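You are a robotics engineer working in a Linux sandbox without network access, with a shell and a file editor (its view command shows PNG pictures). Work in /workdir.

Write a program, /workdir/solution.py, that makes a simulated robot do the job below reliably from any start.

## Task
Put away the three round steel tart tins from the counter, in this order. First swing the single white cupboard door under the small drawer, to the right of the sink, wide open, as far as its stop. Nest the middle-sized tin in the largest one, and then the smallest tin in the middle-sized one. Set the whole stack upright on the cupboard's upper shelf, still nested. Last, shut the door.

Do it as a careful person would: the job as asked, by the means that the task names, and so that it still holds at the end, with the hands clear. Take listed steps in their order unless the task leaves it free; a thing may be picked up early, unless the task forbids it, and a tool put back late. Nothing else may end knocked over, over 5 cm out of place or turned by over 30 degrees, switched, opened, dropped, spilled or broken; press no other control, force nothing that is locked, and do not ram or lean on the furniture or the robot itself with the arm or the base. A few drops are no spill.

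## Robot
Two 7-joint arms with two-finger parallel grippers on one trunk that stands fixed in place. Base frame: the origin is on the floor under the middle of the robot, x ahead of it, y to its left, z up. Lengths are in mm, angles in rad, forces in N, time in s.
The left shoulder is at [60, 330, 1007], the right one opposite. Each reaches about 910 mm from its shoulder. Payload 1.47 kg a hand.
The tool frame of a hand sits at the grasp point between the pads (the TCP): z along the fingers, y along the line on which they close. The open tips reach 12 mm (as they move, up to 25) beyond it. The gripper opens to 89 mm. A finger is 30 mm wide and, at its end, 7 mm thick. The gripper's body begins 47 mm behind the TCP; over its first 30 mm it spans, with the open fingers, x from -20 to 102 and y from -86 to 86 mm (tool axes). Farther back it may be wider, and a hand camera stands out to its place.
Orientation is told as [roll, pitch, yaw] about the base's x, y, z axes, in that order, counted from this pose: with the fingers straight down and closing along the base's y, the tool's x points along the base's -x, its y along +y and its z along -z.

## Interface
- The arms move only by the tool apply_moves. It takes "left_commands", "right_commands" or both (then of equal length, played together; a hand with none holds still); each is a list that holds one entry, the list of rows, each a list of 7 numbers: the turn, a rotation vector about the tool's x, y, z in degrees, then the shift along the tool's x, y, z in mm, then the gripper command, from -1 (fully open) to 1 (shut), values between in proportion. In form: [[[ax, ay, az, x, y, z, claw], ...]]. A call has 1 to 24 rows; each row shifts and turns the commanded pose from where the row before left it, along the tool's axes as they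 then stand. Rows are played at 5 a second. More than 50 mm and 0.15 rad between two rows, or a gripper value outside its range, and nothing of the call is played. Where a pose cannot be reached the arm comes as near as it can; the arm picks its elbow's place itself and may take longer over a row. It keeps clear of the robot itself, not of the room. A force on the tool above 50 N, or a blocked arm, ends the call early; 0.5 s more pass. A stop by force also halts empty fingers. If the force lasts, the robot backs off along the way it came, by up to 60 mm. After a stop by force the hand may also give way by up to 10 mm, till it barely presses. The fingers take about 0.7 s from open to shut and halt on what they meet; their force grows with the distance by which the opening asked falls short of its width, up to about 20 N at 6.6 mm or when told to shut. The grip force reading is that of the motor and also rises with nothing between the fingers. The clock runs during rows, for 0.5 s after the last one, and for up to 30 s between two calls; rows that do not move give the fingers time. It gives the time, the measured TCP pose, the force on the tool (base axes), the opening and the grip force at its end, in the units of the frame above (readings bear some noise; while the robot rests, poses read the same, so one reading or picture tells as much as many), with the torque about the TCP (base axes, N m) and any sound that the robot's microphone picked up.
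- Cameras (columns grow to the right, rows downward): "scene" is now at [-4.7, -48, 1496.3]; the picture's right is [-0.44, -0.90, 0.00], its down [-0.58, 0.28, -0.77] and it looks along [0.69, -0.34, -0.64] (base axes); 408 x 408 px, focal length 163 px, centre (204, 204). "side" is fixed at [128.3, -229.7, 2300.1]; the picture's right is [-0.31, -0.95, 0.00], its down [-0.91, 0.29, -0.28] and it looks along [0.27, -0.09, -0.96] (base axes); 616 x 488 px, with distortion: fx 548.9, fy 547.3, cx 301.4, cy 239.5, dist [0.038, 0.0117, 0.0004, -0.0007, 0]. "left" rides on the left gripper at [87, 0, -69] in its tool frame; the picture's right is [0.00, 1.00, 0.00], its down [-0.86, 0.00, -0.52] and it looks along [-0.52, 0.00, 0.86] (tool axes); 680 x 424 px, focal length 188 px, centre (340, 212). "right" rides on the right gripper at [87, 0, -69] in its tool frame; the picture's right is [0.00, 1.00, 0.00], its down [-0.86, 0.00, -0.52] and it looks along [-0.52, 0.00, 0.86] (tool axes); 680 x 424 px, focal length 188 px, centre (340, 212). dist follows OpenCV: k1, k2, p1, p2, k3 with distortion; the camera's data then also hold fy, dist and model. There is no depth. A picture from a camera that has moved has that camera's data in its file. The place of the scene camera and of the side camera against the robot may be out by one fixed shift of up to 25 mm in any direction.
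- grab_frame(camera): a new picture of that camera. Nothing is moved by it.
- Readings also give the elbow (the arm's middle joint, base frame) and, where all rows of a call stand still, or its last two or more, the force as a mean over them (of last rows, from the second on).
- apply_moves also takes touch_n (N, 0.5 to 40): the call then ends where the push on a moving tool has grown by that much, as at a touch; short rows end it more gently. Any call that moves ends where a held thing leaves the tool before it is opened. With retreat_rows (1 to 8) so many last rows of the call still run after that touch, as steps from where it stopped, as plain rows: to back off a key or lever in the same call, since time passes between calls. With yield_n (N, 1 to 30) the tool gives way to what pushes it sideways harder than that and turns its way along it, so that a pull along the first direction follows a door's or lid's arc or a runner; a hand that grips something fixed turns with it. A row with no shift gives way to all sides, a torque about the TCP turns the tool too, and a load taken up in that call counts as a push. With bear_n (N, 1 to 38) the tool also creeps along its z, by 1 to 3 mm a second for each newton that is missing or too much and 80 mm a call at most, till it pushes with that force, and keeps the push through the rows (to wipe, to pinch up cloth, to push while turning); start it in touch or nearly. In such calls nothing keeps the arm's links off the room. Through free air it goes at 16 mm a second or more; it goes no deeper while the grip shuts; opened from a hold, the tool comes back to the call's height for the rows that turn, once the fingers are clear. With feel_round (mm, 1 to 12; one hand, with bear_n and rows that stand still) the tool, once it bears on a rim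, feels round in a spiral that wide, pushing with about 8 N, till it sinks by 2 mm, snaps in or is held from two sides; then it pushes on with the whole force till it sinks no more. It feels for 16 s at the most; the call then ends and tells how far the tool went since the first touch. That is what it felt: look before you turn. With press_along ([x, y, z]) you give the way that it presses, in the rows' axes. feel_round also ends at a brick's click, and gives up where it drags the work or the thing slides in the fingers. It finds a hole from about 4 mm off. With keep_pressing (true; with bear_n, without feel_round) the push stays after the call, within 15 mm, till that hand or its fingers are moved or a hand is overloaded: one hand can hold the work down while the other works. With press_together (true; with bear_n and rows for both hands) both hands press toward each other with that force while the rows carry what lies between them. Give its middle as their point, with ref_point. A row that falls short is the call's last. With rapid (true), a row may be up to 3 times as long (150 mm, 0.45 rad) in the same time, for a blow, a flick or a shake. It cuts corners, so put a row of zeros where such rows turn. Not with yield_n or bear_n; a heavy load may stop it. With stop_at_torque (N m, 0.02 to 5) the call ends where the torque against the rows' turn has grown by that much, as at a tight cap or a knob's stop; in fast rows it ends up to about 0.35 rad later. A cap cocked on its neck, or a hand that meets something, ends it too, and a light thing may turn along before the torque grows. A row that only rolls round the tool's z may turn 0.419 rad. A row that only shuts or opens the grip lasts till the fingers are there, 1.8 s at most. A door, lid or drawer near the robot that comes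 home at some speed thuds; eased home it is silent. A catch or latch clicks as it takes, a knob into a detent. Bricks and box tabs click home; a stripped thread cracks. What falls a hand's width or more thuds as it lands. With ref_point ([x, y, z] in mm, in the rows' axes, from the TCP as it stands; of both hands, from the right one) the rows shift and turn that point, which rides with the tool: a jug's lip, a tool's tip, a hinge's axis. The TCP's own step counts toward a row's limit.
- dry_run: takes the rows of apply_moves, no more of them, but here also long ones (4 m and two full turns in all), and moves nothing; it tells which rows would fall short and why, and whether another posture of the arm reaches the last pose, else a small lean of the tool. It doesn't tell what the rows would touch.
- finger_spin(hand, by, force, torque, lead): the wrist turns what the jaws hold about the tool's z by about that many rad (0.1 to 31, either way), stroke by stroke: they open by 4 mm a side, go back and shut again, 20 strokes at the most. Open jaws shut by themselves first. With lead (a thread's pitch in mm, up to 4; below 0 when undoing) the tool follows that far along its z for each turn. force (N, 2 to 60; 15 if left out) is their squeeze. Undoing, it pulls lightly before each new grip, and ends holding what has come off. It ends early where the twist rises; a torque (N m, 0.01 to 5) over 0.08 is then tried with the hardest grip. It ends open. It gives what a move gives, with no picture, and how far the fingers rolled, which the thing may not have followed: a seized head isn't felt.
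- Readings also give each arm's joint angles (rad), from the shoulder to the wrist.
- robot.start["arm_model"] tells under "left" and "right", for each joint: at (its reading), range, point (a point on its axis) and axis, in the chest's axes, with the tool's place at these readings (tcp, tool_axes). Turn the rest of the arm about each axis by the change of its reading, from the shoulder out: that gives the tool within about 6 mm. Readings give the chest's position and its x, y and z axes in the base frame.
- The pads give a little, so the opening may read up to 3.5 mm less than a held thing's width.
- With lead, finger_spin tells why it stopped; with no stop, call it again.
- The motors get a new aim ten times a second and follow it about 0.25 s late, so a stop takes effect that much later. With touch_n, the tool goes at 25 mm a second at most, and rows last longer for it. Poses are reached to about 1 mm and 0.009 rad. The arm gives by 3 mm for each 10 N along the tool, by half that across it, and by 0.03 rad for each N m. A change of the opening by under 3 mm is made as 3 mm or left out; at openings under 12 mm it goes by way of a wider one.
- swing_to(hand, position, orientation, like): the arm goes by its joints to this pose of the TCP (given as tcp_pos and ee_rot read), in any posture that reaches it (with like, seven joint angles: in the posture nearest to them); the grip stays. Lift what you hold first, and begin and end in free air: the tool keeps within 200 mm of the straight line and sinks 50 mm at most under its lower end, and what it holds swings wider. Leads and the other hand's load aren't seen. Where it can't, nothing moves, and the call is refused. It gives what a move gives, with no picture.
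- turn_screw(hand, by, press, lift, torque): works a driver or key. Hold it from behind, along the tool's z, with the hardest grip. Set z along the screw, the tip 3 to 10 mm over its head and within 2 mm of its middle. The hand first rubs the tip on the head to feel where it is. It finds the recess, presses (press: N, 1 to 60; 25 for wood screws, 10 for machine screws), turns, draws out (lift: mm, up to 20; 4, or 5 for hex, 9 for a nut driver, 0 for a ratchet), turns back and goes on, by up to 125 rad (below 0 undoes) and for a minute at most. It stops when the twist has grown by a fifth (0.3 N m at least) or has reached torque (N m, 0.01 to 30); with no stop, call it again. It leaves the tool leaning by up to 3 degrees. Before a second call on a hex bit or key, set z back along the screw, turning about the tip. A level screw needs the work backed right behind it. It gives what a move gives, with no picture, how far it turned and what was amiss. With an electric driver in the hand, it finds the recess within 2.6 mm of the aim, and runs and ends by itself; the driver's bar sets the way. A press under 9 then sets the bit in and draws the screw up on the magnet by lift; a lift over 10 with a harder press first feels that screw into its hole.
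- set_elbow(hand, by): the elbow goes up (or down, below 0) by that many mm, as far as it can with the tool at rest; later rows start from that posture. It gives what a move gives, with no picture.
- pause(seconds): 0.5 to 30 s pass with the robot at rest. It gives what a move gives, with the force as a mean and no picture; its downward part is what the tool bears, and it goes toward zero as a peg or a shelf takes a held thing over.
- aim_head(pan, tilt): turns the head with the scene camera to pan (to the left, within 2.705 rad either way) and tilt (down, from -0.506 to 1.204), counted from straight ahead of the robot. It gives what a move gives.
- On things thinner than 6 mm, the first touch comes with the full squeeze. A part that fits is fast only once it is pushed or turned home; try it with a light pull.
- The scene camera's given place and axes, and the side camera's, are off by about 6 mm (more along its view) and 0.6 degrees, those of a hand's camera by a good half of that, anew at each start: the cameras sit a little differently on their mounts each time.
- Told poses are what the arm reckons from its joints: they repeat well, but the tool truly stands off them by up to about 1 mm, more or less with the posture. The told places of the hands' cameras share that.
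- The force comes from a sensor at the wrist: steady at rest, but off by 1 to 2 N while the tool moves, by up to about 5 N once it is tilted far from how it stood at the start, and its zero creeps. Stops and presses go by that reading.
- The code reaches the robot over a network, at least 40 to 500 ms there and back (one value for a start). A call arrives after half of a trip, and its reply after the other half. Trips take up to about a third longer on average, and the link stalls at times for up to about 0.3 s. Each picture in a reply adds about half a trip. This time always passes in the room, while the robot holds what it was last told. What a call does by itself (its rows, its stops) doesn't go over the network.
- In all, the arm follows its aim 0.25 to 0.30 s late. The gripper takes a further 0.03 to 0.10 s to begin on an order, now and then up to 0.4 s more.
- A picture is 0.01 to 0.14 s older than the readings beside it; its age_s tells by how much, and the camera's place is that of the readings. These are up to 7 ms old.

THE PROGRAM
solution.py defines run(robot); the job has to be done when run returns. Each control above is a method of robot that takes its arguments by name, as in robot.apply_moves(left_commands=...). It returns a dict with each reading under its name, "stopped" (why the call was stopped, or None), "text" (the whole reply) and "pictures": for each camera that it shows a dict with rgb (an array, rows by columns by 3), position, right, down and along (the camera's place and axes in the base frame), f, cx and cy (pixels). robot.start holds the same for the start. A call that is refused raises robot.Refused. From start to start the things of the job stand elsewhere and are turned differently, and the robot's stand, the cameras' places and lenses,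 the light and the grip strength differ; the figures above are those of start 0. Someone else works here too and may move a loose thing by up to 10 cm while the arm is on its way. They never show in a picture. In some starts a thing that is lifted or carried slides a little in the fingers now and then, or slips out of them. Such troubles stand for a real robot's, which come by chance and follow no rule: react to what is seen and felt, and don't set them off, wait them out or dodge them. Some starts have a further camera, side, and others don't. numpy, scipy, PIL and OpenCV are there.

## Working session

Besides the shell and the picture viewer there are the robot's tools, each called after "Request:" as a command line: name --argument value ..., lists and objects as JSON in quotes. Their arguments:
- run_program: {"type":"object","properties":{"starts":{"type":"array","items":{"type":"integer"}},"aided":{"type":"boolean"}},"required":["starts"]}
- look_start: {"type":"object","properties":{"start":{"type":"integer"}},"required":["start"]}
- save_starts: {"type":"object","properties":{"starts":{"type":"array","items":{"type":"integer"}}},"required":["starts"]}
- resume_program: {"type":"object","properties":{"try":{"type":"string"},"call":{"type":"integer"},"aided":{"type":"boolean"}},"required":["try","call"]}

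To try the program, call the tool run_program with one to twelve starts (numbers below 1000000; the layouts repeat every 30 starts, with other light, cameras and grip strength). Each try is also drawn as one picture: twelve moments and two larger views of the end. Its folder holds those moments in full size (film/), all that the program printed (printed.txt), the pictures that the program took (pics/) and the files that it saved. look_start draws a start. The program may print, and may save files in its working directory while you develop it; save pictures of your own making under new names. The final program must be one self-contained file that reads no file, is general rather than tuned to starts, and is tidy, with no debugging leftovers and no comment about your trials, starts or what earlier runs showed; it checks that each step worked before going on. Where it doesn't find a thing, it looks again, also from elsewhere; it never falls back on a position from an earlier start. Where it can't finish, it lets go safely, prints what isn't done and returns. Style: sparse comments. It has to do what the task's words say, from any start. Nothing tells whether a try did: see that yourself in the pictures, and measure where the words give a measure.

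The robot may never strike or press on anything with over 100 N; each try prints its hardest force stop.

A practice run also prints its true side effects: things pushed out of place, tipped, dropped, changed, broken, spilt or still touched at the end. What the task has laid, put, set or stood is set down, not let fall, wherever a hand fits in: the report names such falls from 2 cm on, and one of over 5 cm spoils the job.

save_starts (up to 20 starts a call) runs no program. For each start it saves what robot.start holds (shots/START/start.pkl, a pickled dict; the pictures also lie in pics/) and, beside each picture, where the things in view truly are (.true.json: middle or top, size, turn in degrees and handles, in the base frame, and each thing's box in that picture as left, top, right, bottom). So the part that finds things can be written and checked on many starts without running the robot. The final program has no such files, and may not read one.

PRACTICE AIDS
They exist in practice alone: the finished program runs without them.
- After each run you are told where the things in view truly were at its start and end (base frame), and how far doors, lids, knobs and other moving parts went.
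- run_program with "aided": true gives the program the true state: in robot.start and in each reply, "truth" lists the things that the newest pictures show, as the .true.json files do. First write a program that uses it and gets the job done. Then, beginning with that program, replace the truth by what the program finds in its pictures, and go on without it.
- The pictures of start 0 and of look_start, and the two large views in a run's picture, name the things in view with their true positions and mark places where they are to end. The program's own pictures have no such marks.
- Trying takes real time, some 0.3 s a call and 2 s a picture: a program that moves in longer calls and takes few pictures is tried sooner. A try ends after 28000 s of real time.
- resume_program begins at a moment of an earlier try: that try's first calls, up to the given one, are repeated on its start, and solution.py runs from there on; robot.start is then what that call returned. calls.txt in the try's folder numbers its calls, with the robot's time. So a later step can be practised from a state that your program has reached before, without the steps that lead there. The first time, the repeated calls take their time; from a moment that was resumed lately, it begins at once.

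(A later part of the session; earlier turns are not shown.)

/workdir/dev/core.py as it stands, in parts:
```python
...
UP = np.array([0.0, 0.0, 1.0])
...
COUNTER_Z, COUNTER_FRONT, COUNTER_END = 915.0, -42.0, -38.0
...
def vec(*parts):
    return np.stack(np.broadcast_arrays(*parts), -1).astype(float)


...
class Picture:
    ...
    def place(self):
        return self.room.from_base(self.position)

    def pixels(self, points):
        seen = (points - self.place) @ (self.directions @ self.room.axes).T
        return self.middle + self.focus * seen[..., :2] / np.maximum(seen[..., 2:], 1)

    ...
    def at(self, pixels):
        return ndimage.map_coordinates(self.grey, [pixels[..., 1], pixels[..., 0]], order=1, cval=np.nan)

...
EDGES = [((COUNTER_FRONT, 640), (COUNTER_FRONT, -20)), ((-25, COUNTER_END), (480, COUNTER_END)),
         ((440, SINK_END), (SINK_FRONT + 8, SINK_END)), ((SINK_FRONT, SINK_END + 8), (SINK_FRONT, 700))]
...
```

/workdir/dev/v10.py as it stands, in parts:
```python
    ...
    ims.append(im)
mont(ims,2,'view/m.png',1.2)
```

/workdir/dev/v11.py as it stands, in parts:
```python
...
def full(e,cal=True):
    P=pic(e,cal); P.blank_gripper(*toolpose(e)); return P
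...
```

```bash
cd /workdir && cat src/c_moves.py src/d_arms.py
```

```text
# ---------------------------------------------------------------- the moves of the job
# A move maps rows of free values to tool paths: places, axes and the door's angle along the way.

KNOB_OPENING, PULL_STEPS, SHOVE_STEPS = 62.0, 8, 12
HOVER, CARRY_HIGH, SIGHT_BACK = 60.0, 42.0, 75.0
NEST_DEPTH, STACK_DEPTH = 13.0, 18.5
GRIP, LIFTED, SIGHT = 2, 3, 9


def between(keys, counts):
    """Points along straight legs through `keys`; each leg has its count of steps."""
    keys = np.broadcast_arrays(*keys)
    legs = [a + (b - a) * (k + 1) / n for a, b, n in zip(keys, keys[1:], counts) for k in range(n)]
    return np.stack([keys[0]] + legs, 1)


def forward(heading):
    return vec(np.cos(heading), np.sin(heading), 0)


def view_move(place, target, opening=FULL_OPEN):
    """Put the hand's camera near `place`, with `target` well in its picture."""
    def path(u):
        camera = place + u[:, :3] * np.linalg.norm(target - np.array(place))
        sight = target - camera
        elevation = np.arctan2(np.hypot(sight[:, 0], sight[:, 1]), -sight[:, 2])
        R = pointing(np.arctan2(sight[:, 1], sight[:, 0]), elevation + u[:, 3])
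        return (camera - apply(R, CAMERA))[:, None], R[:, None], None
    return Move(path, [-0.15, -0.15, -0.05, 0.3], [0.15, 0.15, 0.05, 0.7], opening)


def pull_move(knob, start):
    """Come up to the knob, take it, draw the door part way open and back off."""
    def path(u):
        tilt, roll, angle = u.T
        R = turn(0, roll) @ pointing(0, tilt)
        corner = tip_reach(KNOB_WIDE) * R[:, 0, 2] + FINGER_HALF * np.abs(R[:, 0, 0])
        along = (corner + KNOB[0] + 4) / R[:, 0, 2]
        back = between([along + 75, along, along, along + 50], (3, PULL_STEPS, 2))
        door = between([start, start, angle, angle], (3, PULL_STEPS, 2))
        swing = turn(2, door)
        return apply(swing, knob - back[..., None] * R[:, None, :, 2]), swing @ R[:, None], door
    return Move(path, [0.75, -2.2, AJAR + 0.05], [1.75, 2.2, 1.0], KNOB_OPENING, ('door', 'knob'),
                lambda u: 0.1 * u[:, 1] ** 2 + 0.5 * (1.0 - u[:, 2]))


def shove_point(R, radius, height, side, gap):
    """The TCP, in the door's frame, with the shut fingertips `gap` off its inner (1) or outer (-1) face."""
    tip = tip_reach(0) * R[..., 2]
    bulge = FINGER_HALF * np.abs(R[..., 0, 0]) + 7 * np.abs(R[..., 0, 1])
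    return vec(DOOR_THICK * (side > 0) + side * (bulge + gap), radius, height) - tip


def shove_move(start, end, hooked=False):
    """Push the door from one angle to another with the shut fingertips, or hook them round its free edge."""
    side = 1 if end > start else -1
    counts = (2, 1, SHOVE_STEPS, 1, 2)

    def path(u):
        radius, height = u[:, 0, None], u[:, 1, None]
        first, last = u[:, 2:5], u[:, 2:5] + u[:, 5:8]
        lean, slant, roll = np.moveaxis(between([first] * 3 + [last] * 3, counts), -1, 0)
        R = turn(0, slant) @ pointing(np.pi * (side > 0), lean) @ turn(2, roll)
        door = between([[start]] * 3 + [[end]] * 3, counts)
        gap = between([[30.0], [30.0], [0.0], [0.0], [25.0], [25.0]], counts)
        if hooked:
            gap = gap + (DOOR_WIDE - radius) * np.tan(np.maximum(-lean, 0)) / np.sin(-slant)
        back = between([[70.0], [0.0], [0.0], [0.0], [0.0], [60.0]], counts)
        P = shove_point(R, radius, height, side, gap) - back[..., None] * R[..., 2]
        return apply(turn(2, door), P), turn(2, door) @ R, door

    def prefer(u):
        return (360 - u[:, 0]) / 150 + 0.1 * (u[:, 5:] ** 2).sum(1) + 100 * np.maximum(low[2] - u[:, 2] - u[:, 5], 0)

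    low, high = [200, 580, 0.15, -1.3, -3.3, -1.2, -1.5, -2.2], [360, 678, 1.5, 1.3, 3.3, 1.2, 1.5, 2.2]
    if hooked:
        low, high = [374, 420, -0.8, -1.6, -3.3, -0.3, -0.4, -0.6], [374, 620, 0.4, -0.7, 3.3, 0.6, 0.2, 0.6]
    return Move(path, low, high, 0.0, ('door',), prefer)


def grip_offset(name, tilt):
    """The middle of a gripped tin's foot in the tool's axes."""
    depth = STACK_DEPTH if name == 'large' else NEST_DEPTH
    ahead = np.maximum(FINGER_HALF * (1 - tilt / 0.8), -2)
    corner = np.array([-FINGER_HALF, 0, tip_reach(2 * TINS[name] - 2)])
    return corner + apply(np.swapaxes(pointing(0, tilt), -1, -2), vec(ahead, 0, depth - TIN_HIGH))


def holding(feet, heading, tilt, offset):
    R = pointing(heading, tilt)
    return feet - apply(R, offset[:, None]), R, None


def grip_opening(name):
    return min(FULL_OPEN, 2 * TINS[name] + 22)


def dip_lean(name):
    """How far a tin is tipped forward to dip the far edge of its foot into the next larger one."""
    return 8.4 / TINS[name]


def transfer_move(name, source, target, facing, nesting):
    """Take a tin from above, bring it low over the counter to within sight of `target`, and on to it."""
    counts = (2, 1, 6, 2, 2, 2)

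    def path(u):
        tilt, first, last = u[:, 0], facing + u[:, 1], facing + u[:, 1] + u[:, 2]
        lift, ahead = CARRY_HIGH * UP, forward(last) * nesting
        feet = between([source + HOVER * UP, source, vec(*source[:2], max(source[2] + 20, COUNTER_Z + CARRY_HIGH)),
                        target - SIGHT_BACK * ahead + lift, target + nesting * 25 * UP,
                        target + 14 * ahead + nesting * 15 * UP, target + 14 * ahead + HOVER * UP], counts)
        tilts = between([tilt] * 4 + [tilt - nesting * dip_lean(name)] + [tilt] * 2, counts)
        return holding(feet, between([first] * 3 + [last] * 4, counts), tilts, grip_offset(name, tilt))
    return Move(path, [0.25, -1.9, -1.0], [1.05, 1.9, 1.0], grip_opening(name), ('counter', name, 'large'),
                lambda u: 4 * (u[:, 0] - 0.5) ** 2 + 0.2 * u[:, 2] ** 2, load=TINS[name])


def lift_move(source, tilt, facing):
    """Take the stack from above and lift it just clear of the counter."""
    def path(u):
        feet = between([source[None] + HOVER * UP, source, source + 35 * UP], (2, 1))
        return holding(feet, facing + u, tilt, grip_offset('large', np.full(len(u), tilt)))
    return Move(path, [-1.9], [1.9], FULL_OPEN, ('counter', *TINS), anchor=1)


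def shelve_move():
    """Bring the stack down on to the shelf; the way back is the same."""
    def path(u):
        tilt, heading, deep, across, out, side, high = u.T
        spot = vec(deep, across, SHELF_Z)
        clear = spot + 14 * UP - 35 * pointing(heading, tilt)[:, :, 2]
        feet = between([clear + vec(-out, side, high), clear, spot + 14 * UP, spot], (2, 1, 1))
        return holding(feet, heading[:, None], tilt[:, None], grip_offset('large', tilt))
    whole = SHELF_FRONT + TINS['large'] + 6
    return Move(path, [0.45, -0.9, SHELF_FRONT + 25, 75, 30, -50, 0], [1.1, 0.9, 130, 320, 80, 50, 55],
                FULL_OPEN, ('shelf',),
                lambda u: np.maximum(whole - u[:, 2], 0) / 3 + np.maximum(115 - u[:, 2], 0) / 40 + 2 * (u[:, 0] - 0.7) ** 2,
                -1, TINS['large'] + 2)


# ---------------------------------------------------------------- driving the arms

FINGERS_DOWN = np.diag([-1.0, 1.0, -1.0])


class Arms:
    """The robot's controls and readings, in the cupboard's frame."""

    def __init__(self, robot, room):
        self.robot, self.room = robot, room
        self.readings = {}
        self.asked = dict.fromkeys(HANDS, FULL_OPEN)
        self.note(robot.start)

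    def note(self, reply):
        self.readings.update(reply)
        self.room.joints = {hand: np.array(self.readings[f'{hand}_joint angles'], float) for hand in HANDS}
        return reply

    def pose(self, hand):
        R = Rotation.from_euler('xyz', self.readings[f'{hand}_ee_rot']).as_matrix() @ FINGERS_DOWN
        return self.room.from_base(self.readings[f'{hand}_tcp_pos']), self.room.axes.T @ R

    def force(self, hand):
        return np.array(self.readings[f'{hand}_ft_force']) @ self.room.axes

    def opening(self, hand):
        return self.readings[f'{hand}_opening']

    def holding(self, hand):
        return self.asked[hand] == 0 and self.opening(hand) > 15

    def play(self, hand, rows, **options):
        """Play rows of turn and shift; returns why they ended early, if they did."""
        claw = float(np.clip(1 - 2 * self.asked[hand] / FULL_OPEN, -1, 1))
        rows = [[*map(float, row), claw] for row in rows]
        for first in range(0, len(rows), 24):
            reply = self.note(self.robot.apply_moves(**{f'{hand}_commands': [rows[first:first + 24]]}, **options))
            early = reply['stopped'] or next((key for key in reply if 'out of reach' in key), None)
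            if early:
                return early
        return None

    def attempt(self, hand, places, axes=None, step=30.0, **options):
        """Move the tool through poses; returns why it ended early, if it did."""
        p, R = self.pose(hand)
        places = np.reshape(places, (-1, 3))
        rows = []
        for place, goal in zip(places, np.broadcast_to(R if axes is None else axes, (len(places), 3, 3))):
            spin = Rotation.from_matrix(R.T @ goal).as_rotvec()
            count = int(max(np.linalg.norm(place - p) / step, np.linalg.norm(spin) / 0.12)) + 1
            for _ in range(count):
                rows.append([*np.degrees(spin / count), *((place - p) / count @ R)])
                R = R @ Rotation.from_rotvec(spin / count).as_matrix()
            p = place
        return self.play(hand, rows, **options)

    def follow(self, hand, places, axes=None, step=30.0, **options):
        early = self.attempt(hand, places, axes, step, **options)
        if early:
            raise Mishap(f'the {hand} arm stopped short: {early}')

    def grip(self, hand, opening, **options):
        self.asked[hand] = opening
        self.play(hand, np.zeros((1, 6)), **options)
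        return self.opening(hand)

    def swing(self, hand, q):
        p, R = self.room.tool(hand, q)
        angles = Rotation.from_matrix(self.room.axes @ R @ FINGERS_DOWN).as_euler('xyz')
        try:
            reply = self.note(self.robot.swing_to(hand=hand, position=self.room.to_base(p).tolist(),
                                                  orientation=angles.tolist(), like=q.tolist()))
        except self.robot.Refused:
            return self.follow(hand, *self.room.tool(hand, np.linspace(self.room.joints[hand], q, 9)[1:]))
        if reply['stopped']:
            raise Mishap(f'the {hand} arm stopped short: {reply["stopped"]}')

    def travel(self, hand, goal, load=None, upright=None):
        """Go through free air to a posture, planning anew if the arm strays from the way."""
        for _ in range(4):
            for q in self.room.route(hand, goal, self.opening(hand), load=load, upright=upright):
                self.swing(hand, q)
                if np.abs((self.room.joints[hand] - q) * JOINT_WEIGHT).max() > 0.15:
                    break
            else:
                return
        raise Mishap(f'the {hand} arm would not take the planned posture')

    def park(self, hand):
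        if np.abs(self.room.joints[hand] - self.room.rest[hand]).max() > 0.2:
            self.travel(hand, self.room.rest[hand])

    def withdraw(self, hand, distance=40.0):
        """Draw the hand back along its fingers, or up, whichever leaves it the most room."""
        p, R = self.pose(hand)
        ways = distance * np.array([-R[:, 2], UP, (UP - R[:, 2]) / 2, [-1, 0, 0], [0, 0, 0]])
        q = self.room.solve(hand, np.tile(self.room.joints[hand], (len(ways), 1)), p + ways, R, 5)
        spare = self.room.clearance(hand, q, self.opening(hand)).min(1)
        self.attempt(hand, p + ways[0 if spare[0] >= min(spare[-1], 5) else spare.argmax()], step=15)
```

```bash
cd /workdir && for f in aided.py build.py data.py util.py v4.py v6.py v7.py v8.py v11.py; do echo "#### $f"; cat dev/$f; done
```

```text
#### aided.py
import pickle
def fmt(x):
    if isinstance(x, np.ndarray): return x.round(2 if np.abs(x).max() < 4 else 1).tolist()
    if isinstance(x, dict): return {k: fmt(v) for k, v in x.items()}
    if isinstance(x, (float, np.floating)): return round(float(x), 2)
    return x
def log(*a): print(*[fmt(x) for x in a], flush=True)
class Eyes:
    def __init__(self, robot, room):
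        self.robot, self.room = robot, room
        self.log = []
    def grab(self, camera, tag):
        rep = self.robot.grab_frame(camera=camera)
        self.T = rep['truth']
        self.log.append(dict(tag=tag, name=None, camera=camera, pic=rep['pictures'][camera], truth=self.T, origin=self.room.origin, heading=self.room.heading, door=self.room.door,
            readings={k: v for k, v in self.arms.readings.items() if k not in ('pictures', 'truth', 'text')}))
        pickle.dump(self.log, open('log.pkl', 'wb'))
        if tag == 'door': log('door', [t['now'] for t in self.T if t['name'] == 'pan cabinet door'])
        return self.T
    def tins(self, T=None):
        out = {}
        for t in T or self.T:
            if t['name'] == 'tart mold':
                n = min(TINS, key=lambda n: abs(2 * TINS[n] - t['size'][0]))
                out[n] = self.room.from_base(t['centre']) - 11 * UP
        return out
    def find_cupboard(self, arms):
        self.arms = arms
        d = [t for t in self.robot.start['truth'] if t['name'] == 'pan cabinet door'][0]
        p = np.array(d['pivot']); h = np.array(d['handles'][0])
        th = np.arctan2(h[1] - p[1], h[0] - p[0]) - np.arctan2(360, -23) - np.radians(d['now'])
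        self.room.origin, self.room.heading = np.array([p[0], p[1], 0.0]), np.round(th / np.radians(45)) * np.radians(45)
    def refine_cupboard(self, T): return True
    def find_tins(self, T, known=None):
        return {n: f for n, f in self.tins(T).items() if abs(f[2] - COUNTER_Z) < 2 or (known and n in known)}
    def find_stack(self, T, near):
        t = self.tins(T)
        return {n: f for n, f in t.items() if 'large' in t and np.linalg.norm(f - t['large']) < 40}
    def find_knob(self, T): return KNOB
    def find_held(self, T, name, foot, axis):
        log('true tilt', [t['tilt'] for t in T if t['name'] == 'tart mold' and abs(t['size'][0] - 2 * TINS[name]) < 3])
        return self.tins(T)[name], axis
#### build.py
import sys,glob
parts=sorted(glob.glob('/workdir/src/*.py'))
txt=''.join(open(p).read() for p in parts)
open('/workdir/dev/core.py','w').write(txt)
extra=''.join('\n\n'+open('/workdir/dev/'+a).read() for a in sys.argv[1:] if a!='-')
if '-' not in sys.argv: open('/workdir/solution.py','w').write(txt+extra)
#### data.py
"""all logged pictures with truth in K"""
import glob,pickle,os
from util import *
import core
from core import Room,TINS,UP
def entries(pattern='runs/0*'):
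    out=[]
    for run in sorted(glob.glob(pattern)):
        f=run+'/log.pkl'
        if not os.path.exists(f): continue
        try: L=pickle.load(open(f,'rb'))
        except Exception: continue
        for i,e in enumerate(L):
            if not isinstance(e,dict) or 'origin' not in e or not e.get('truth'): continue
            r=Room(); r.origin,r.heading=frame(int(run.split('start')[1])%30); r.door=e.get('door',0)
            e['room']=r; e['id']=f"{run[5:].replace('_start','s')}#{i}"; e['tins']={}; e['tilts']={}
            for t in e['truth']:
                if t['name']=='tart mold':
                    n=min(TINS,key=lambda n:abs(2*TINS[n]-t['size'][0]))
                    e['tins'][n]=r.from_base(t['centre'])-11*UP; e['tilts'][n]=t.get('tilt',0)
            c=e['pic']
            for k in ('position','right','down','along'): c[k]=np.array(c[k],float)
            out.append(e)
    return out
def rect(e,centre,half,res=0.5):
    r=e['room']; n=int(2*half/res)
    return ortho(e['pic'],r.to_base(centre+[half,half,0]),r.axes@[0,-res,0],r.axes@[-res,0,0],n,n)
if __name__=='__main__':
    E=entries(); import collections
    print(len(E),collections.Counter(e['tag'] for e in E)); print(sorted({e['id'].split('#')[0] for e in E}))
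    print(E[-1]['pic'].keys(), E[-1]['readings'].keys())
    for e in E:
        if max(e['tilts'].values(),default=0)>2: print(e['id'],e['tag'],e['tilts'],end=' | ')
#### util.py
import json,cv2,numpy as np,pickle,glob,sys
sys.path.insert(0,'/workdir/dev')
from mont import mont
from base import *
def loadpic(f):
    d=json.load(open(f[:-4]+'.json'))
    for k in ('position','right','down','along'): d[k]=np.array(d[k])
    if 'dist' in d: d['dist']=np.array(d['dist'])
    d['rgb']=cv2.imread(f)[:,:,::-1].copy(); return d
def proj(c,P):
    d=np.asarray(P,float)-c['position']; z=d@c['along']; x=d@c['right']/z; y=d@c['down']/z
    if 'dist' in c:
        k1,k2,p1,p2,k3=c['dist']; r=x*x+y*y; g=1+k1*r+k2*r*r+k3*r**3
        x,y=x*g+2*p1*x*y+p2*(r+2*x*x),y*g+p1*(r+2*y*y)+2*p2*x*y
    return np.stack([c['cx']+c['f']*x,c['cy']+c.get('fy',c['f'])*y],-1),z
def ray(c,u,v):
    r=c['along']+c['right']*(u-c['cx'])/c['f']+c['down']*(v-c['cy'])/c['f']; return r/np.linalg.norm(r)
def ortho(c,O,U,V,nu,nv):
    """image[v,u] = world O+u*U+v*V"""
    u,v=np.meshgrid(np.arange(nu),np.arange(nv))
    P=np.asarray(O,float)+u[...,None]*np.asarray(U,float)+v[...,None]*np.asarray(V,float)
    px,z=proj(c,P); px[z<=1]=-100
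    return cv2.remap(c['rgb'],(px[...,0]-.5).astype('f4'),(px[...,1]-.5).astype('f4'),cv2.INTER_CUBIC)
def truth(s):
    th={}
    for f in glob.glob(f'/workdir/shots/{s}/pics/*.true.json'):
        for t in json.load(open(f))['things']: th[(t['name'],tuple(t['centre']))]=t
    return list(th.values())
def frame(s):
    return door_frame([t for t in truth(s) if t['name']!='right sink cabinet door'])
def start(s): return pickle.load(open(f'/workdir/shots/{s}/start.pkl','rb'))
def bgr(i): return np.ascontiguousarray(i[:,:,::-1])
#### v4.py
from data import *
from core import *
import collections,time
E=[e for e in entries('runs/01[789]*')]
def toolpose(e):
    h=e['camera']; R=Rotation.from_euler('xyz',e['readings'][h+'_ee_rot']).as_matrix()@FINGERS_DOWN; r=e['room']
    return r.from_base(e['readings'][h+'_tcp_pos']),r.axes.T@R,e['readings'][h+'_opening']
if __name__=='__main__':
    G=collections.defaultdict(list)
    for e in E:
        if e['tag'] in('view','look','stack','knob'):
            sh,sc=Picture(e['pic'],e['room']).fit_fingertips(*toolpose(e))
            G[e['id'].split('#')[0],e['camera']].append((e['tag'],sh,sc,toolpose(e)[2]))
    M=[]
    for k,v in G.items():
        best=max(v,key=lambda x:x[2]); d=np.array([x[1]-best[1] for x in v]); M.append(best[1])
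        print(k,best[1].round(1),'%.2f'%best[2],' '.join('%s%.2f/%.1f'%(x[0][0],x[2],np.linalg.norm(x[1]-best[1])) for x in v[:12]))
    print(np.mean(M,0),np.std(M,0))
#### v6.py
from v4 import *
import collections
def calibrate(E):
    G=collections.defaultdict(list)
    for e in E:
        if e['tag'] in('view','look','stack','knob'):
            G[e['id'].split('#')[0],e['camera']].append(Picture(e['pic'],e['room']).fit_fingertips(*toolpose(e)))
    C={}
    for k,v in G.items():
        top=max(x[1] for x in v); good=np.array([x[0] for x in v if x[1]>0.8*top]); C[k]=np.median(good,0)
        print(k,C[k].round(1),good.std(0).round(1))
    return C
if __name__=='__main__': pickle.dump(calibrate(E),open('dev/cal.pkl','wb'))
#### v7.py
from v4 import *
C=pickle.load(open('dev/cal.pkl','rb'))
def pic(e,cal=True):
    P=Picture(e['pic'],e['room']); p,R,o=toolpose(e)
    if cal: P.position=P.position+e['room'].axes@R@C[e['id'].split('#')[0],e['camera']]
    return P
def variants(P,rim,R,kind):
    px=P.focus[0]/np.linalg.norm(rim-P.place)
    def score(u):
        if kind=='ridge':
            d=max(1.3,1.2*px); a,b,c=P.across(circle(u,R-0.6),(-d,0,d)); return np.nan_to_num(np.tanh(3*(b-(a+c)/2))).mean(-1)
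        if kind=='edge':
            a,c=P.across(circle(u,R-1.3),(-0.8,0.8)); return np.nan_to_num(np.tanh(3*(c-a))).mean(-1)
        if kind=='min':
            d=max(1.3,1.2*px); a,b,c=P.across(circle(u,R-0.6),(-d,0,d)); return np.nan_to_num(np.tanh(3*(b-np.maximum(a,c)).clip(-.1))).mean(-1)
        if kind=='mix':
            d=max(1.3,1.2*px); a,b,c=P.across(circle(u,R-0.6),(-d,0,d)); return np.nan_to_num(np.tanh(3*(b-a))+np.tanh(4*(b-c).clip(0))).mean(-1)/2
    return climb(score,rim,[4,4,6],9)
if __name__=='__main__':
  for kind,cal in (('ridge',False),('ridge',True),('edge',True),('min',True),('mix',True)):
    res=collections.defaultdict(list)
    for e in E:
        if e['tag'] not in('look','gripped','sight'): continue
        P=pic(e,cal); p,R,o=toolpose(e)
        for n,f in e['tins'].items():
            if sum(np.linalg.norm(f-g)<15 for g in e['tins'].values())>1: continue
            d=np.linalg.norm(f[:2]-p[:2])
            what='held' if d<25 and e['tag']!='look' else 'look' if d<25 else 'target' if e['tag']=='sight' and n=='large' else None
            if not what: continue
            u,sc=variants(P,f+22*UP,TINS[n],kind)
            h=np.arctan2(R[1,0],R[0,0]); res[what].append([*((u-f-22*UP)@turn(2,h)),sc])
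    for w,v in res.items():
        v=np.array(v); print(kind,cal,w,len(v),'mean',v.mean(0).round(2),'sd',v.std(0).round(2),'max',np.abs(v[:,:3]-v[:,:3].mean(0)).max(0).round(1),'minscore',v[:,3].min().round(2))
#### v8.py
from util import *
from core import *
import time,os
def startpics(s,cams):
    d=start(s); r=Room(); r.joints={h:np.array(d[h+'_joint angles']) for h in HANDS}; out=[]
    for n,c in d['pictures'].items():
        if n not in cams: continue
        P=Picture(c,r); P.blank_robot(n)
        if n in HANDS: P.blank_gripper(*r.tool(n,r.joints[n]),89)
        out.append(P)
    return out
if __name__=='__main__':
  for s in sorted(map(int,os.listdir('shots'))):
    o,h=frame(s%30); line=f'{s:3d}'
    for cams in (('scene','left','right'),('scene','left','right','side'),('scene',)):
        t=time.time(); O,H,q=place_cupboard(startpics(s,cams))
        c=np.array([0,200,0.]); err=(O+turn(2,H)@c-o-turn(2,h)@c)@turn(2,h)
        line+=f' | {err[0]:5.0f} {err[1]:5.0f} {np.degrees(H-h):6.1f} q{q:.2f}'
    print(line,'%.1fs'%(time.time()-t))
#### v11.py
from v7 import *
rng=np.random.default_rng(0)
def full(e,cal=True):
    P=pic(e,cal); P.blank_gripper(*toolpose(e)); return P
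if __name__=='__main__':
  for e in E:
    if e['tag']!='view': continue
    r=e['room']; o,h=r.origin.copy(),r.heading; P=full(e); c=np.array([150,200,0.]); line=''
    for k in range(3):
        r.heading=h+rng.uniform(-.05,.05); r.origin=o+turn(2,h)@c-r.axes@c+[*rng.uniform(-30,30,2),0]
        t=time.time(); sh,dh,q=fit_edges(P); O,H=r.to_base(sh),r.heading+dh
        err=(O+turn(2,H)@c-o-turn(2,h)@c)@turn(2,h); line+=f' | {err[0]:5.1f} {err[1]:5.1f} {np.degrees(H-h):5.2f}'
    r.origin,r.heading=o,h
    print(f"{e['id']:10s}",line,q.round(2),P.place.round(),'%.1f'%(time.time()-t))
```

```bash
cd /workdir && export OMP_NUM_THREADS=1 && cat > dev/v12.py <<'EOF'
from v11 import *
V=[e for e in E if e['tag']=='view']
print(len(V))
ims=[]
for e in V[::max(1,len(V)//4)][:4]:
    P=full(e); 
    xs=np.arange(520,-140,-1.5); ys=np.arange(760,-140,-1.5)
    G=vec(xs[:,None],ys[None],COUNTER_Z); px=P.pixels(G)
    im=cv2.remap(bgr(e['pic']['rgb']),px[...,0].astype('f4'),px[...,1].astype('f4'),cv2.INTER_CUBIC)
    for a,b in EDGES:
        cv2.line(im,(int((760-a[1])/1.5),int((520-a[0])/1.5)),(int((760-b[1])/1.5),int((520-b[0])/1.5)),(0,255,0),1)
    cv2.putText(im,e['id']+str(P.place.round()),(5,15),0,.5,(0,0,255),1)
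    ims.append(im)
cv2.imwrite('view/m.png',np.vstack([np.hstack(ims[:2]),np.hstack(ims[2:4])]))
# profiles
for k,(a,b) in enumerate(EDGES):
    a,b=vec(*a,COUNTER_Z),vec(*b,COUNTER_Z); d=(b-a)/np.linalg.norm(b-a); n=np.cross(UP,d)
    print('edge',k,'inward normal',n)
    for e in V:
        P=full(e); off=np.arange(-20,20.1,0.5)
        L=np.linspace(a,b,60)[:,None]+off[:,None]*n
        g=P.at(P.pixels(L)); ok=~np.isnan(g).any(1)
        if ok.sum()<8: continue
        g=g[ok]; dg=np.median(np.diff(g,axis=1),0); i=dg.argmax(); j=dg.argmin()
        print(f"  {e['id']:10s} n={ok.sum():2d} up at {off[i]+.25:5.1f} ({dg[i]:.2f}) down at {off[j]+.25:5.1f} ({dg[j]:.2f})",P.place.round())
EOF
./py dev/v12.py
```

```text
58
edge 0 inward normal [ 1.  0. -0.]
  017s17#0   n=38 up at   7.2 (0.11) down at  13.8 (-0.02) [ -17.  224. 1218.]
  017s17#1   n=39 up at   7.2 (0.12) down at  14.2 (-0.02) [ -17.  224. 1214.]
  017s19#0   n=35 up at  10.8 (0.08) down at  16.2 (-0.02) [  74.  248. 1220.]
  017s19#1   n=32 up at  11.2 (0.09) down at  16.2 (-0.02) [  78.  246. 1222.]
  017s2#0    n=56 up at   9.2 (0.05) down at  13.8 (-0.01) [  45.  154. 1222.]
  017s2#1    n=56 up at  10.2 (0.04) down at  14.2 (-0.01) [  46.  154. 1212.]
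  017s27#0   n=37 up at  10.2 (0.08) down at  13.8 (-0.02) [  78.  209. 1227.]
  017s27#1   n=35 up at  10.2 (0.09) down at  14.2 (-0.02) [  74.  211. 1223.]
  018s1#0    n=31 up at   8.8 (0.03) down at  12.2 (-0.02) [  73.  246. 1230.]
  018s1#1    n=27 up at   8.8 (0.04) down at  11.2 (-0.02) [  72.  245. 1210.]
  018s13#0   n=50 up at  11.2 (0.11) down at  14.8 (-0.03) [  76.  152. 1206.]
  018s13#1   n=48 up at  11.2 (0.10) down at  14.8 (-0.03) [  76.  153. 1219.]
  018s13#9   n=35 up at   9.2 (0.05) down at  14.2 (-0.02) [  79.  247. 1222.]
  018s18#0   n=32 up at   6.2 (0.15) down at  12.8 (-0.00) [ -14.  245. 1224.]
  018s18#1   n=32 up at   6.2 (0.15) down at  13.8 (-0.01) [  -8.  244. 1207.]
  018s24#0   n=34 up at   6.8 (0.05) down at  15.2 (-0.00) [ -16.  243. 1226.]
  018s24#1   n=34 up at   6.8 (0.05) down at  14.8 (-0.00) [  -9.  238. 1226.]
  018s24#12  n=51 up at   8.8 (0.14) down at  14.8 (-0.01) [  79.  148. 1202.]
  018s24#17  n=49 up at   9.8 (0.09) down at  16.2 (-0.01) [  78.  167. 1208.]
  018s27#0   n=37 up at   9.8 (0.08) down at  14.2 (-0.02) [  78.  210. 1227.]
  018s27#1   n=35 up at   9.8 (0.08) down at  13.8 (-0.02) [  78.  211. 1223.]
  018s3#0    n=53 up at   8.2 (0.12) down at  14.2 (-0.02) [  69.  151. 1223.]
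  018s3#1    n=53 up at   8.8 (0.12) down at  14.2 (-0.02) [  69.  151. 1221.]
  018s7#0    n=52 up at   6.2 (0.07) down at  10.8 (-0.02) [   1.  155. 1224.]
  018s7#1    n=49 up at   6.2 (0.05) down at  11.8 (-0.02) [  11.  160. 1210.]
  018s7#25   n=22 up at  11.8 (0.21) down at  16.2 (-0.02) [  73.  174. 1195.]
  018s7#33   n=23 up at  10.8 (0.22) down at  16.2 (-0.02) [  35.  152. 1195.]
  018s7#34   n=16 up at   9.2 (0.26) down at  16.2 (-0.03) [  -4.   94. 1179.]
  018s7#35   n=30 up at   9.8 (0.09) down at  14.2 (-0.02) [  42.  337. 1177.]
  018s8#0    n=48 up at   7.2 (0.11) down at  13.8 (-0.02) [ -11.  164. 1216.]
  018s8#1    n=48 up at   7.8 (0.11) down at  14.2 (-0.02) [  -8.  166. 1210.]
  018s8#9    n=39 up at   6.2 (0.14) down at  12.2 (-0.01) [  77.  244. 1206.]
  018s8#30   n= 9 up at   5.2 (0.35) down at   2.2 (-0.02) [  75.  191. 1196.]
  018s8#36   n=13 up at   5.2 (0.21) down at   2.2 (-0.01) [  80.  192. 1209.]
  018s8#44   n= 9 up at   5.2 (0.29) down at -14.8 (-0.02) [  80.  193. 1208.]
  018s8#52   n=10 up at   5.2 (0.36) down at   1.8 (-0.02) [  80.  193. 1202.]
  018s8#60   n=28 up at   7.2 (0.25) down at  12.2 (-0.02) [  81.  196. 1198.]
  019s0#0    n=36 up at   9.8 (0.07) down at  12.8 (-0.02) [  65.  250. 1226.]
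  019s0#1    n=36 up at   9.8 (0.07) down at  14.8 (-0.01) [  65.  250. 1226.]
  019s1#0    n=31 up at   9.2 (0.04) down at  12.8 (-0.02) [  73.  245. 1229.]
  019s1#1    n=28 up at   9.8 (0.05) down at  13.2 (-0.02) [  74.  245. 1210.]
  019s11#0   n=50 up at   7.2 (0.08) down at  12.2 (-0.02) [ -15.  152. 1213.]
  019s11#1   n=50 up at   7.2 (0.07) down at  12.8 (-0.02) [ -15.  152. 1215.]
  019s11#19  n=20 up at   6.2 (0.14) down at -18.2 (-0.00) [  81.  247. 1201.]
  019s11#20  n=13 up at   9.8 (0.12) down at  15.8 (-0.00) [ 118.  311. 1094.]
  019s22#0   n=54 up at   9.8 (0.07) down at  14.2 (-0.02) [  42.  149. 1225.]
  019s22#1   n=53 up at   9.8 (0.07) down at  15.2 (-0.01) [  47.  154. 1218.]
  019s27#0   n=36 up at   9.8 (0.08) down at  13.2 (-0.02) [  77.  210. 1227.]
  019s27#1   n=34 up at   9.2 (0.09) down at  13.2 (-0.02) [  75.  211. 1217.]
  019s7#0    n=52 up at   6.8 (0.08) down at  11.2 (-0.02) [   1.  154. 1225.]
  019s7#1    n=51 up at   6.8 (0.06) down at  12.8 (-0.02) [   7.  157. 1214.]
edge 1 inward normal [0. 1. 0.]
  017s17#0   n=60 up at   7.2 (0.15) down at -19.2 (-0.00) [ -17.  224. 1218.]
  017s17#1   n=60 up at   6.2 (0.15) down at  13.8 (-0.00) [ -17.  224. 1214.]
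  017s19#0   n=38 up at   6.2 (0.12) down at -19.2 (-0.00) [  74.  248. 1220.]
  017s19#1   n=41 up at   6.2 (0.12) down at  13.8 (-0.00) [  78.  246. 1222.]
  017s2#0    n=48 up at   7.2 (0.18) down at  -4.8 (-0.02) [  45.  154. 1222.]
  017s2#1    n=48 up at   6.2 (0.19) down at  -1.2 (-0.01) [  46.  154. 1212.]
  017s27#0   n=46 up at   6.8 (0.28) down at -11.2 (-0.03) [  78.  209. 1227.]
  017s27#1   n=47 up at   6.8 (0.28) down at  -7.8 (-0.03) [  74.  211. 1223.]
  018s1#0    n=38 up at   8.2 (0.32) down at   5.2 (-0.03) [  73.  246. 1230.]
  018s1#1    n=36 up at   8.2 (0.36) down at   5.8 (-0.03) [  72.  245. 1210.]
  018s13#0   n=45 up at   7.8 (0.27) down at  11.2 (-0.01) [  76.  152. 1206.]
  018s13#1   n=43 up at   8.2 (0.28) down at  11.2 (-0.01) [  76.  153. 1219.]
  018s13#9   n=37 up at  10.2 (0.18) down at -10.8 (-0.01) [  79.  247. 1222.]
  018s18#0   n=60 up at   3.2 (0.19) down at   9.8 (-0.01) [ -14.  245. 1224.]
  018s18#1   n=60 up at   3.8 (0.20) down at -15.2 (-0.01) [  -8.  244. 1207.]
  018s24#0   n=60 up at   2.8 (0.15) down at -10.2 (-0.00) [ -16.  243. 1226.]
  018s24#1   n=60 up at   2.8 (0.14) down at -15.2 (-0.00) [  -9.  238. 1226.]
  018s24#12  n=46 up at   7.8 (0.44) down at   5.2 (-0.03) [  79.  148. 1202.]
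  018s24#17  n=47 up at   8.2 (0.44) down at   5.8 (-0.04) [  78.  167. 1208.]
  018s27#0   n=47 up at   6.8 (0.28) down at -10.2 (-0.03) [  78.  210. 1227.]
  018s27#1   n=46 up at   6.8 (0.28) down at  -7.2 (-0.04) [  78.  211. 1223.]
  018s3#0    n=46 up at   5.8 (0.19) down at  11.8 (-0.01) [  69.  151. 1223.]
  018s3#1    n=46 up at   5.8 (0.19) down at  12.2 (-0.01) [  69.  151. 1221.]
  018s7#0    n=51 up at   9.8 (0.21) down at  -4.8 (-0.01) [   1.  155. 1224.]
  018s7#1    n=50 up at  11.2 (0.21) down at   5.8 (-0.01) [  11.  160. 1210.]
  018s7#25   n=38 up at   5.8 (0.21) down at   9.2 (-0.01) [  73.  174. 1195.]
  018s7#33   n=36 up at   5.2 (0.04) down at   8.8 (-0.01) [  35.  152. 1195.]
  018s7#34   n=42 up at   4.8 (0.03) down at   8.2 (-0.00) [  -4.   94. 1179.]
  018s7#35   n=53 up at   7.2 (0.11) down at   2.8 (-0.01) [  42.  337. 1177.]
  018s7#36   n=57 up at   4.8 (0.15) down at  10.8 (-0.00) [  62.  256. 1252.]
  018s8#0    n=60 up at   5.2 (0.22) down at  10.2 (-0.02) [ -11.  164. 1216.]
  018s8#1    n=60 up at   6.2 (0.21) down at  10.8 (-0.02) [  -8.  166. 1210.]
  018s8#9    n=35 up at  11.2 (0.28) down at  15.8 (-0.02) [  77.  244. 1206.]
  018s8#30   n=49 up at  11.2 (0.20) down at  15.8 (-0.01) [  75.  191. 1196.]
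  018s8#36   n=51 up at  10.2 (0.21) down at  14.2 (-0.01) [  80.  192. 1209.]
  018s8#44   n=49 up at  10.8 (0.21) down at  15.8 (-0.01) [  80.  193. 1208.]
  018s8#52   n=51 up at  11.2 (0.22) down at  15.8 (-0.01) [  80.  193. 1202.]
  018s8#60   n=54 up at  11.2 (0.19) down at  14.8 (-0.01) [  81.  196. 1198.]
  019s0#0    n=41 up at   7.2 (0.32) down at   4.2 (-0.02) [  65.  250. 1226.]
  019s0#1    n=41 up at   7.2 (0.31) down at   4.2 (-0.02) [  65.  250. 1226.]
  019s1#0    n=37 up at   8.2 (0.33) down at   5.2 (-0.02) [  73.  245. 1229.]
  019s1#1    n=35 up at   8.2 (0.39) down at   5.2 (-0.03) [  74.  245. 1210.]
  019s11#0   n=55 up at   8.2 (0.14) down at  11.2 (-0.01) [ -15.  152. 1213.]
  019s11#1   n=55 up at   7.8 (0.14) down at  11.2 (-0.00) [ -15.  152. 1215.]
  019s11#19  n=60 up at   6.2 (0.13) down at  12.8 (-0.00) [  81.  247. 1201.]
  019s22#0   n=49 up at   5.8 (0.22) down at -13.2 (-0.02) [  42.  149. 1225.]
  019s22#1   n=50 up at   5.8 (0.24) down at  -6.8 (-0.02) [  47.  154. 1218.]
  019s27#0   n=47 up at   6.2 (0.27) down at -10.8 (-0.03) [  77.  210. 1227.]
  019s27#1   n=46 up at   6.2 (0.29) down at  -4.2 (-0.02) [  75.  211. 1217.]
  019s7#0    n=50 up at   9.8 (0.20) down at  13.8 (-0.01) [   1.  154. 1225.]
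  019s7#1    n=51 up at   9.8 (0.22) down at   1.8 (-0.01) [   7.  157. 1214.]
edge 2 inward normal [ 0. -1.  0.]
  017s17#0   n=60 up at   0.2 (0.05) down at  -8.8 (-0.00) [ -17.  224. 1218.]
  017s17#1   n=60 up at   0.2 (0.05) down at  -8.2 (-0.00) [ -17.  224. 1214.]
  017s19#0   n=48 up at  -1.8 (0.05) down at  -5.8 (-0.00) [  74.  248. 1220.]
  017s19#1   n=48 up at   1.8 (0.05) down at  -5.8 (-0.00) [  78.  246. 1222.]
  017s2#0    n=47 up at  -1.2 (0.05) down at -12.2 (-0.00) [  45.  154. 1222.]
  017s2#1    n=45 up at  -0.2 (0.05) down at -10.2 (-0.00) [  46.  154. 1212.]
  017s27#0   n=57 up at   2.2 (0.09) down at  -0.2 (-0.02) [  78.  209. 1227.]
  017s27#1   n=59 up at   2.2 (0.10) down at   0.2 (-0.01) [  74.  211. 1223.]
  018s1#0    n=47 up at   0.2 (0.11) down at  -5.2 (-0.01) [  73.  246. 1230.]
  018s1#1    n=47 up at   0.2 (0.13) down at  -1.2 (-0.03) [  72.  245. 1210.]
  018s13#0   n=34 up at  -1.2 (0.15) down at  -3.2 (-0.07) [  76.  152. 1206.]
  018s13#1   n=41 up at  -0.8 (0.13) down at  -3.2 (-0.06) [  76.  153. 1219.]
  018s13#9   n=49 up at   0.8 (0.06) down at  -5.2 (-0.00) [  79.  247. 1222.]
  018s18#0   n=60 up at   3.2 (0.08) down at  -2.8 (-0.01) [ -14.  245. 1224.]
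  018s18#1   n=60 up at   3.2 (0.09) down at  -2.8 (-0.00) [  -8.  244. 1207.]
  018s24#0   n=60 up at   4.2 (0.09) down at  -1.2 (-0.00) [ -16.  243. 1226.]
  018s24#1   n=60 up at   4.2 (0.09) down at  -1.2 (-0.00) [  -9.  238. 1226.]
  018s24#12  n=37 up at  -0.8 (0.10) down at  -3.2 (-0.02) [  79.  148. 1202.]
  018s24#17  n=49 up at  -0.2 (0.11) down at  -6.2 (-0.01) [  78.  167. 1208.]
  018s27#0   n=58 up at   1.8 (0.10) down at  -0.2 (-0.01) [  78.  210. 1227.]
  018s27#1   n=57 up at   1.8 (0.10) down at  -0.2 (-0.02) [  78.  211. 1223.]
  018s3#0    n=39 up at   0.8 (0.05) down at  18.8 (-0.00) [  69.  151. 1223.]
  018s3#1    n=38 up at   1.8 (0.05) down at  -4.2 (-0.00) [  69.  151. 1221.]
  018s7#0    n=59 up at  -1.2 (0.06) down at  -9.2 (-0.00) [   1.  155. 1224.]
  018s7#1    n=57 up at  -0.2 (0.07) down at  -7.2 (-0.00) [  11.  160. 1210.]
  018s7#25   n=60 up at   2.2 (0.05) down at  -6.2 (-0.00) [  73.  174. 1195.]
  018s7#26   n=60 up at   2.2 (0.06) down at  -0.8 (-0.07) [ 206.  267. 1090.]
  018s7#33   n=60 up at   3.2 (0.05) down at  -4.8 (-0.00) [  35.  152. 1195.]
  018s7#34   n=60 up at   4.2 (0.05) down at  -6.8 (-0.00) [  -4.   94. 1179.]
  018s7#35   n=58 up at   1.2 (0.06) down at  -3.2 (-0.01) [  42.  337. 1177.]
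  018s7#36   n=42 up at   2.8 (0.07) down at  -3.8 (-0.01) [  62.  256. 1252.]
  018s8#0    n=60 up at   1.2 (0.06) down at  -6.8 (-0.00) [ -11.  164. 1216.]
  018s8#1    n=60 up at   1.2 (0.06) down at  -6.2 (-0.00) [  -8.  166. 1210.]
  018s8#9    n=47 up at  -1.2 (0.08) down at  -7.8 (-0.01) [  77.  244. 1206.]
  018s8#30   n=60 up at   0.2 (0.07) down at  -7.2 (-0.00) [  75.  191. 1196.]
  018s8#31   n=49 up at  -0.8 (0.08) down at  -2.8 (-0.01) [ 194.  292. 1094.]
  018s8#36   n=60 up at  -0.2 (0.08) down at  -6.2 (-0.00) [  80.  192. 1209.]
  018s8#37   n=60 up at   0.8 (0.09) down at  -0.8 (-0.05) [ 194.  289. 1086.]
  018s8#44   n=60 up at  -0.2 (0.06) down at  -7.8 (-0.00) [  80.  193. 1208.]
  018s8#45   n=52 up at   0.8 (0.08) down at  -1.8 (-0.01) [ 195.  291. 1093.]
  018s8#52   n=60 up at  -0.2 (0.07) down at  -7.8 (-0.00) [  80.  193. 1202.]
  018s8#53   n=57 up at   0.8 (0.09) down at  -0.8 (-0.04) [ 188.  287. 1094.]
  018s8#60   n=60 up at  -0.8 (0.08) down at  -7.8 (-0.00) [  81.  196. 1198.]
  018s8#61   n=54 up at   0.8 (0.09) down at  -0.8 (-0.13) [ 190.  290. 1082.]
  019s0#0    n=52 up at   0.2 (0.12) down at  -6.2 (-0.01) [  65.  250. 1226.]
  019s0#1    n=52 up at   0.2 (0.11) down at  -5.8 (-0.01) [  65.  250. 1226.]
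  019s1#0    n=47 up at   0.8 (0.12) down at  -0.8 (-0.01) [  73.  245. 1229.]
  019s1#1    n=48 up at   1.2 (0.13) down at  -0.8 (-0.04) [  74.  245. 1210.]
  019s11#0   n=60 up at   4.8 (0.07) down at  -2.2 (-0.00) [ -15.  152. 1213.]
  019s11#1   n=60 up at   5.2 (0.06) down at  -1.2 (-0.00) [ -15.  152. 1215.]
  019s11#19  n=42 up at   3.2 (0.07) down at  -2.8 (-0.01) [  81.  247. 1201.]
  019s11#20  n=42 up at   3.2 (0.10) down at   1.2 (-0.02) [ 118.  311. 1094.]
  019s22#0   n=47 up at   2.8 (0.05) down at  -5.2 (-0.00) [  42.  149. 1225.]
  019s22#1   n=45 up at   2.8 (0.06) down at  -4.8 (-0.00) [  47.  154. 1218.]
  019s27#0   n=58 up at   1.8 (0.09) down at   0.2 (-0.02) [  77.  210. 1227.]
  019s27#1   n=59 up at   2.2 (0.09) down at   0.2 (-0.02) [  75.  211. 1217.]
  019s7#0    n=59 up at  -1.2 (0.07) down at  -8.8 (-0.00) [   1.  154. 1225.]
  019s7#1    n=57 up at  -1.2 (0.06) down at  -9.8 (-0.00) [   7.  157. 1214.]
edge 3 inward normal [-1.  0.  0.]
  017s17#0   n=60 up at  -3.8 (0.07) down at  -7.8 (-0.01) [ -17.  224. 1218.]
  017s17#1   n=60 up at  -3.8 (0.06) down at  -8.2 (-0.01) [ -17.  224. 1214.]
  017s2#0    n=60 up at  -1.8 (0.05) down at   2.2 (-0.00) [  45.  154. 1222.]
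  017s2#1    n=60 up at  -2.8 (0.05) down at  -6.8 (-0.00) [  46.  154. 1212.]
  017s27#0   n=60 up at  -1.8 (0.05) down at  -5.8 (-0.00) [  78.  209. 1227.]
  017s27#1   n=60 up at  -1.8 (0.05) down at  -5.8 (-0.01) [  74.  211. 1223.]
  018s13#0   n=60 up at  -3.8 (0.12) down at  -6.8 (-0.02) [  76.  152. 1206.]
  018s13#1   n=60 up at  -3.8 (0.11) down at  -6.8 (-0.01) [  76.  153. 1219.]
  018s18#0   n=60 up at  -3.8 (0.13) down at  -7.2 (-0.01) [ -14.  245. 1224.]
  018s18#1   n=60 up at  -4.2 (0.15) down at  -7.2 (-0.01) [  -8.  244. 1207.]
  018s24#0   n=60 up at  -6.8 (0.06) down at -10.2 (-0.00) [ -16.  243. 1226.]
  018s24#1   n=60 up at  -6.8 (0.06) down at -10.8 (-0.00) [  -9.  238. 1226.]
  018s24#12  n=60 up at  -4.2 (0.19) down at  -2.2 (-0.02) [  79.  148. 1202.]
  018s24#17  n=60 up at  -4.8 (0.16) down at  -7.2 (-0.02) [  78.  167. 1208.]
  018s27#0   n=60 up at  -1.8 (0.09) down at  -5.2 (-0.01) [  78.  210. 1227.]
  018s27#1   n=60 up at  -1.2 (0.10) down at  -5.2 (-0.01) [  78.  211. 1223.]
  018s3#0    n=60 up at  -1.8 (0.04) down at  -7.2 (0.00) [  69.  151. 1223.]
  018s3#1    n=60 up at  -2.8 (0.04) down at  18.2 (0.00) [  69.  151. 1221.]
  018s7#0    n=60 up at  -0.2 (0.06) down at  -4.2 (-0.01) [   1.  155. 1224.]
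  018s7#1    n=60 up at   0.2 (0.06) down at  -2.8 (-0.01) [  11.  160. 1210.]
  018s7#25   n=60 up at  -4.2 (0.05) down at  -2.2 (-0.02) [  73.  174. 1195.]
  018s7#26   n=15 up at   0.2 (0.00) down at  -2.8 (-0.04) [ 206.  267. 1090.]
  018s7#33   n=60 up at  -4.2 (0.07) down at  -1.2 (-0.01) [  35.  152. 1195.]
  018s7#34   n=39 up at  -3.8 (0.09) down at  -6.8 (-0.01) [  -4.   94. 1179.]
  018s7#35   n=53 up at  -2.8 (0.06) down at  -1.2 (-0.01) [  42.  337. 1177.]
  018s8#0    n=60 up at  -2.8 (0.08) down at  -6.2 (-0.01) [ -11.  164. 1216.]
  018s8#1    n=60 up at  -2.8 (0.08) down at  -6.2 (-0.01) [  -8.  166. 1210.]
  018s8#30   n=49 up at   2.2 (0.09) down at  -0.8 (-0.01) [  75.  191. 1196.]
  018s8#36   n=57 up at   2.2 (0.08) down at  -0.8 (-0.01) [  80.  192. 1209.]
  018s8#37   n=13 up at   2.2 (0.14) down at   0.8 (-0.01) [ 194.  289. 1086.]
  018s8#44   n=50 up at   2.2 (0.08) down at  -0.2 (-0.01) [  80.  193. 1208.]
  018s8#52   n=52 up at   2.2 (0.08) down at  -0.8 (-0.01) [  80.  193. 1202.]
  018s8#53   n=18 up at   2.2 (0.13) down at   0.8 (-0.01) [ 188.  287. 1094.]
  018s8#60   n=54 up at   2.2 (0.08) down at  -0.8 (-0.01) [  81.  196. 1198.]
  018s8#61   n=14 up at   2.2 (0.14) down at   0.8 (-0.02) [ 190.  290. 1082.]
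  019s11#0   n=60 up at  -1.8 (0.10) down at  -4.8 (-0.01) [ -15.  152. 1213.]
  019s11#1   n=60 up at  -1.8 (0.09) down at  -5.2 (-0.01) [ -15.  152. 1215.]
  019s22#0   n=60 up at  -2.8 (0.06) down at  -7.2 (-0.00) [  42.  149. 1225.]
  019s22#1   n=60 up at  -2.8 (0.05) down at  -7.2 (-0.00) [  47.  154. 1218.]
  019s27#0   n=60 up at  -1.2 (0.05) down at  -4.8 (-0.01) [  77.  210. 1227.]
  019s27#1   n=60 up at  -1.2 (0.06) down at  -4.8 (-0.01) [  75.  211. 1217.]
  019s7#0    n=60 up at  -0.8 (0.07) down at  -4.2 (-0.01) [   1.  154. 1225.]
  019s7#1    n=60 up at  -0.8 (0.08) down at  -4.2 (-0.01) [   7.  157. 1214.]
```

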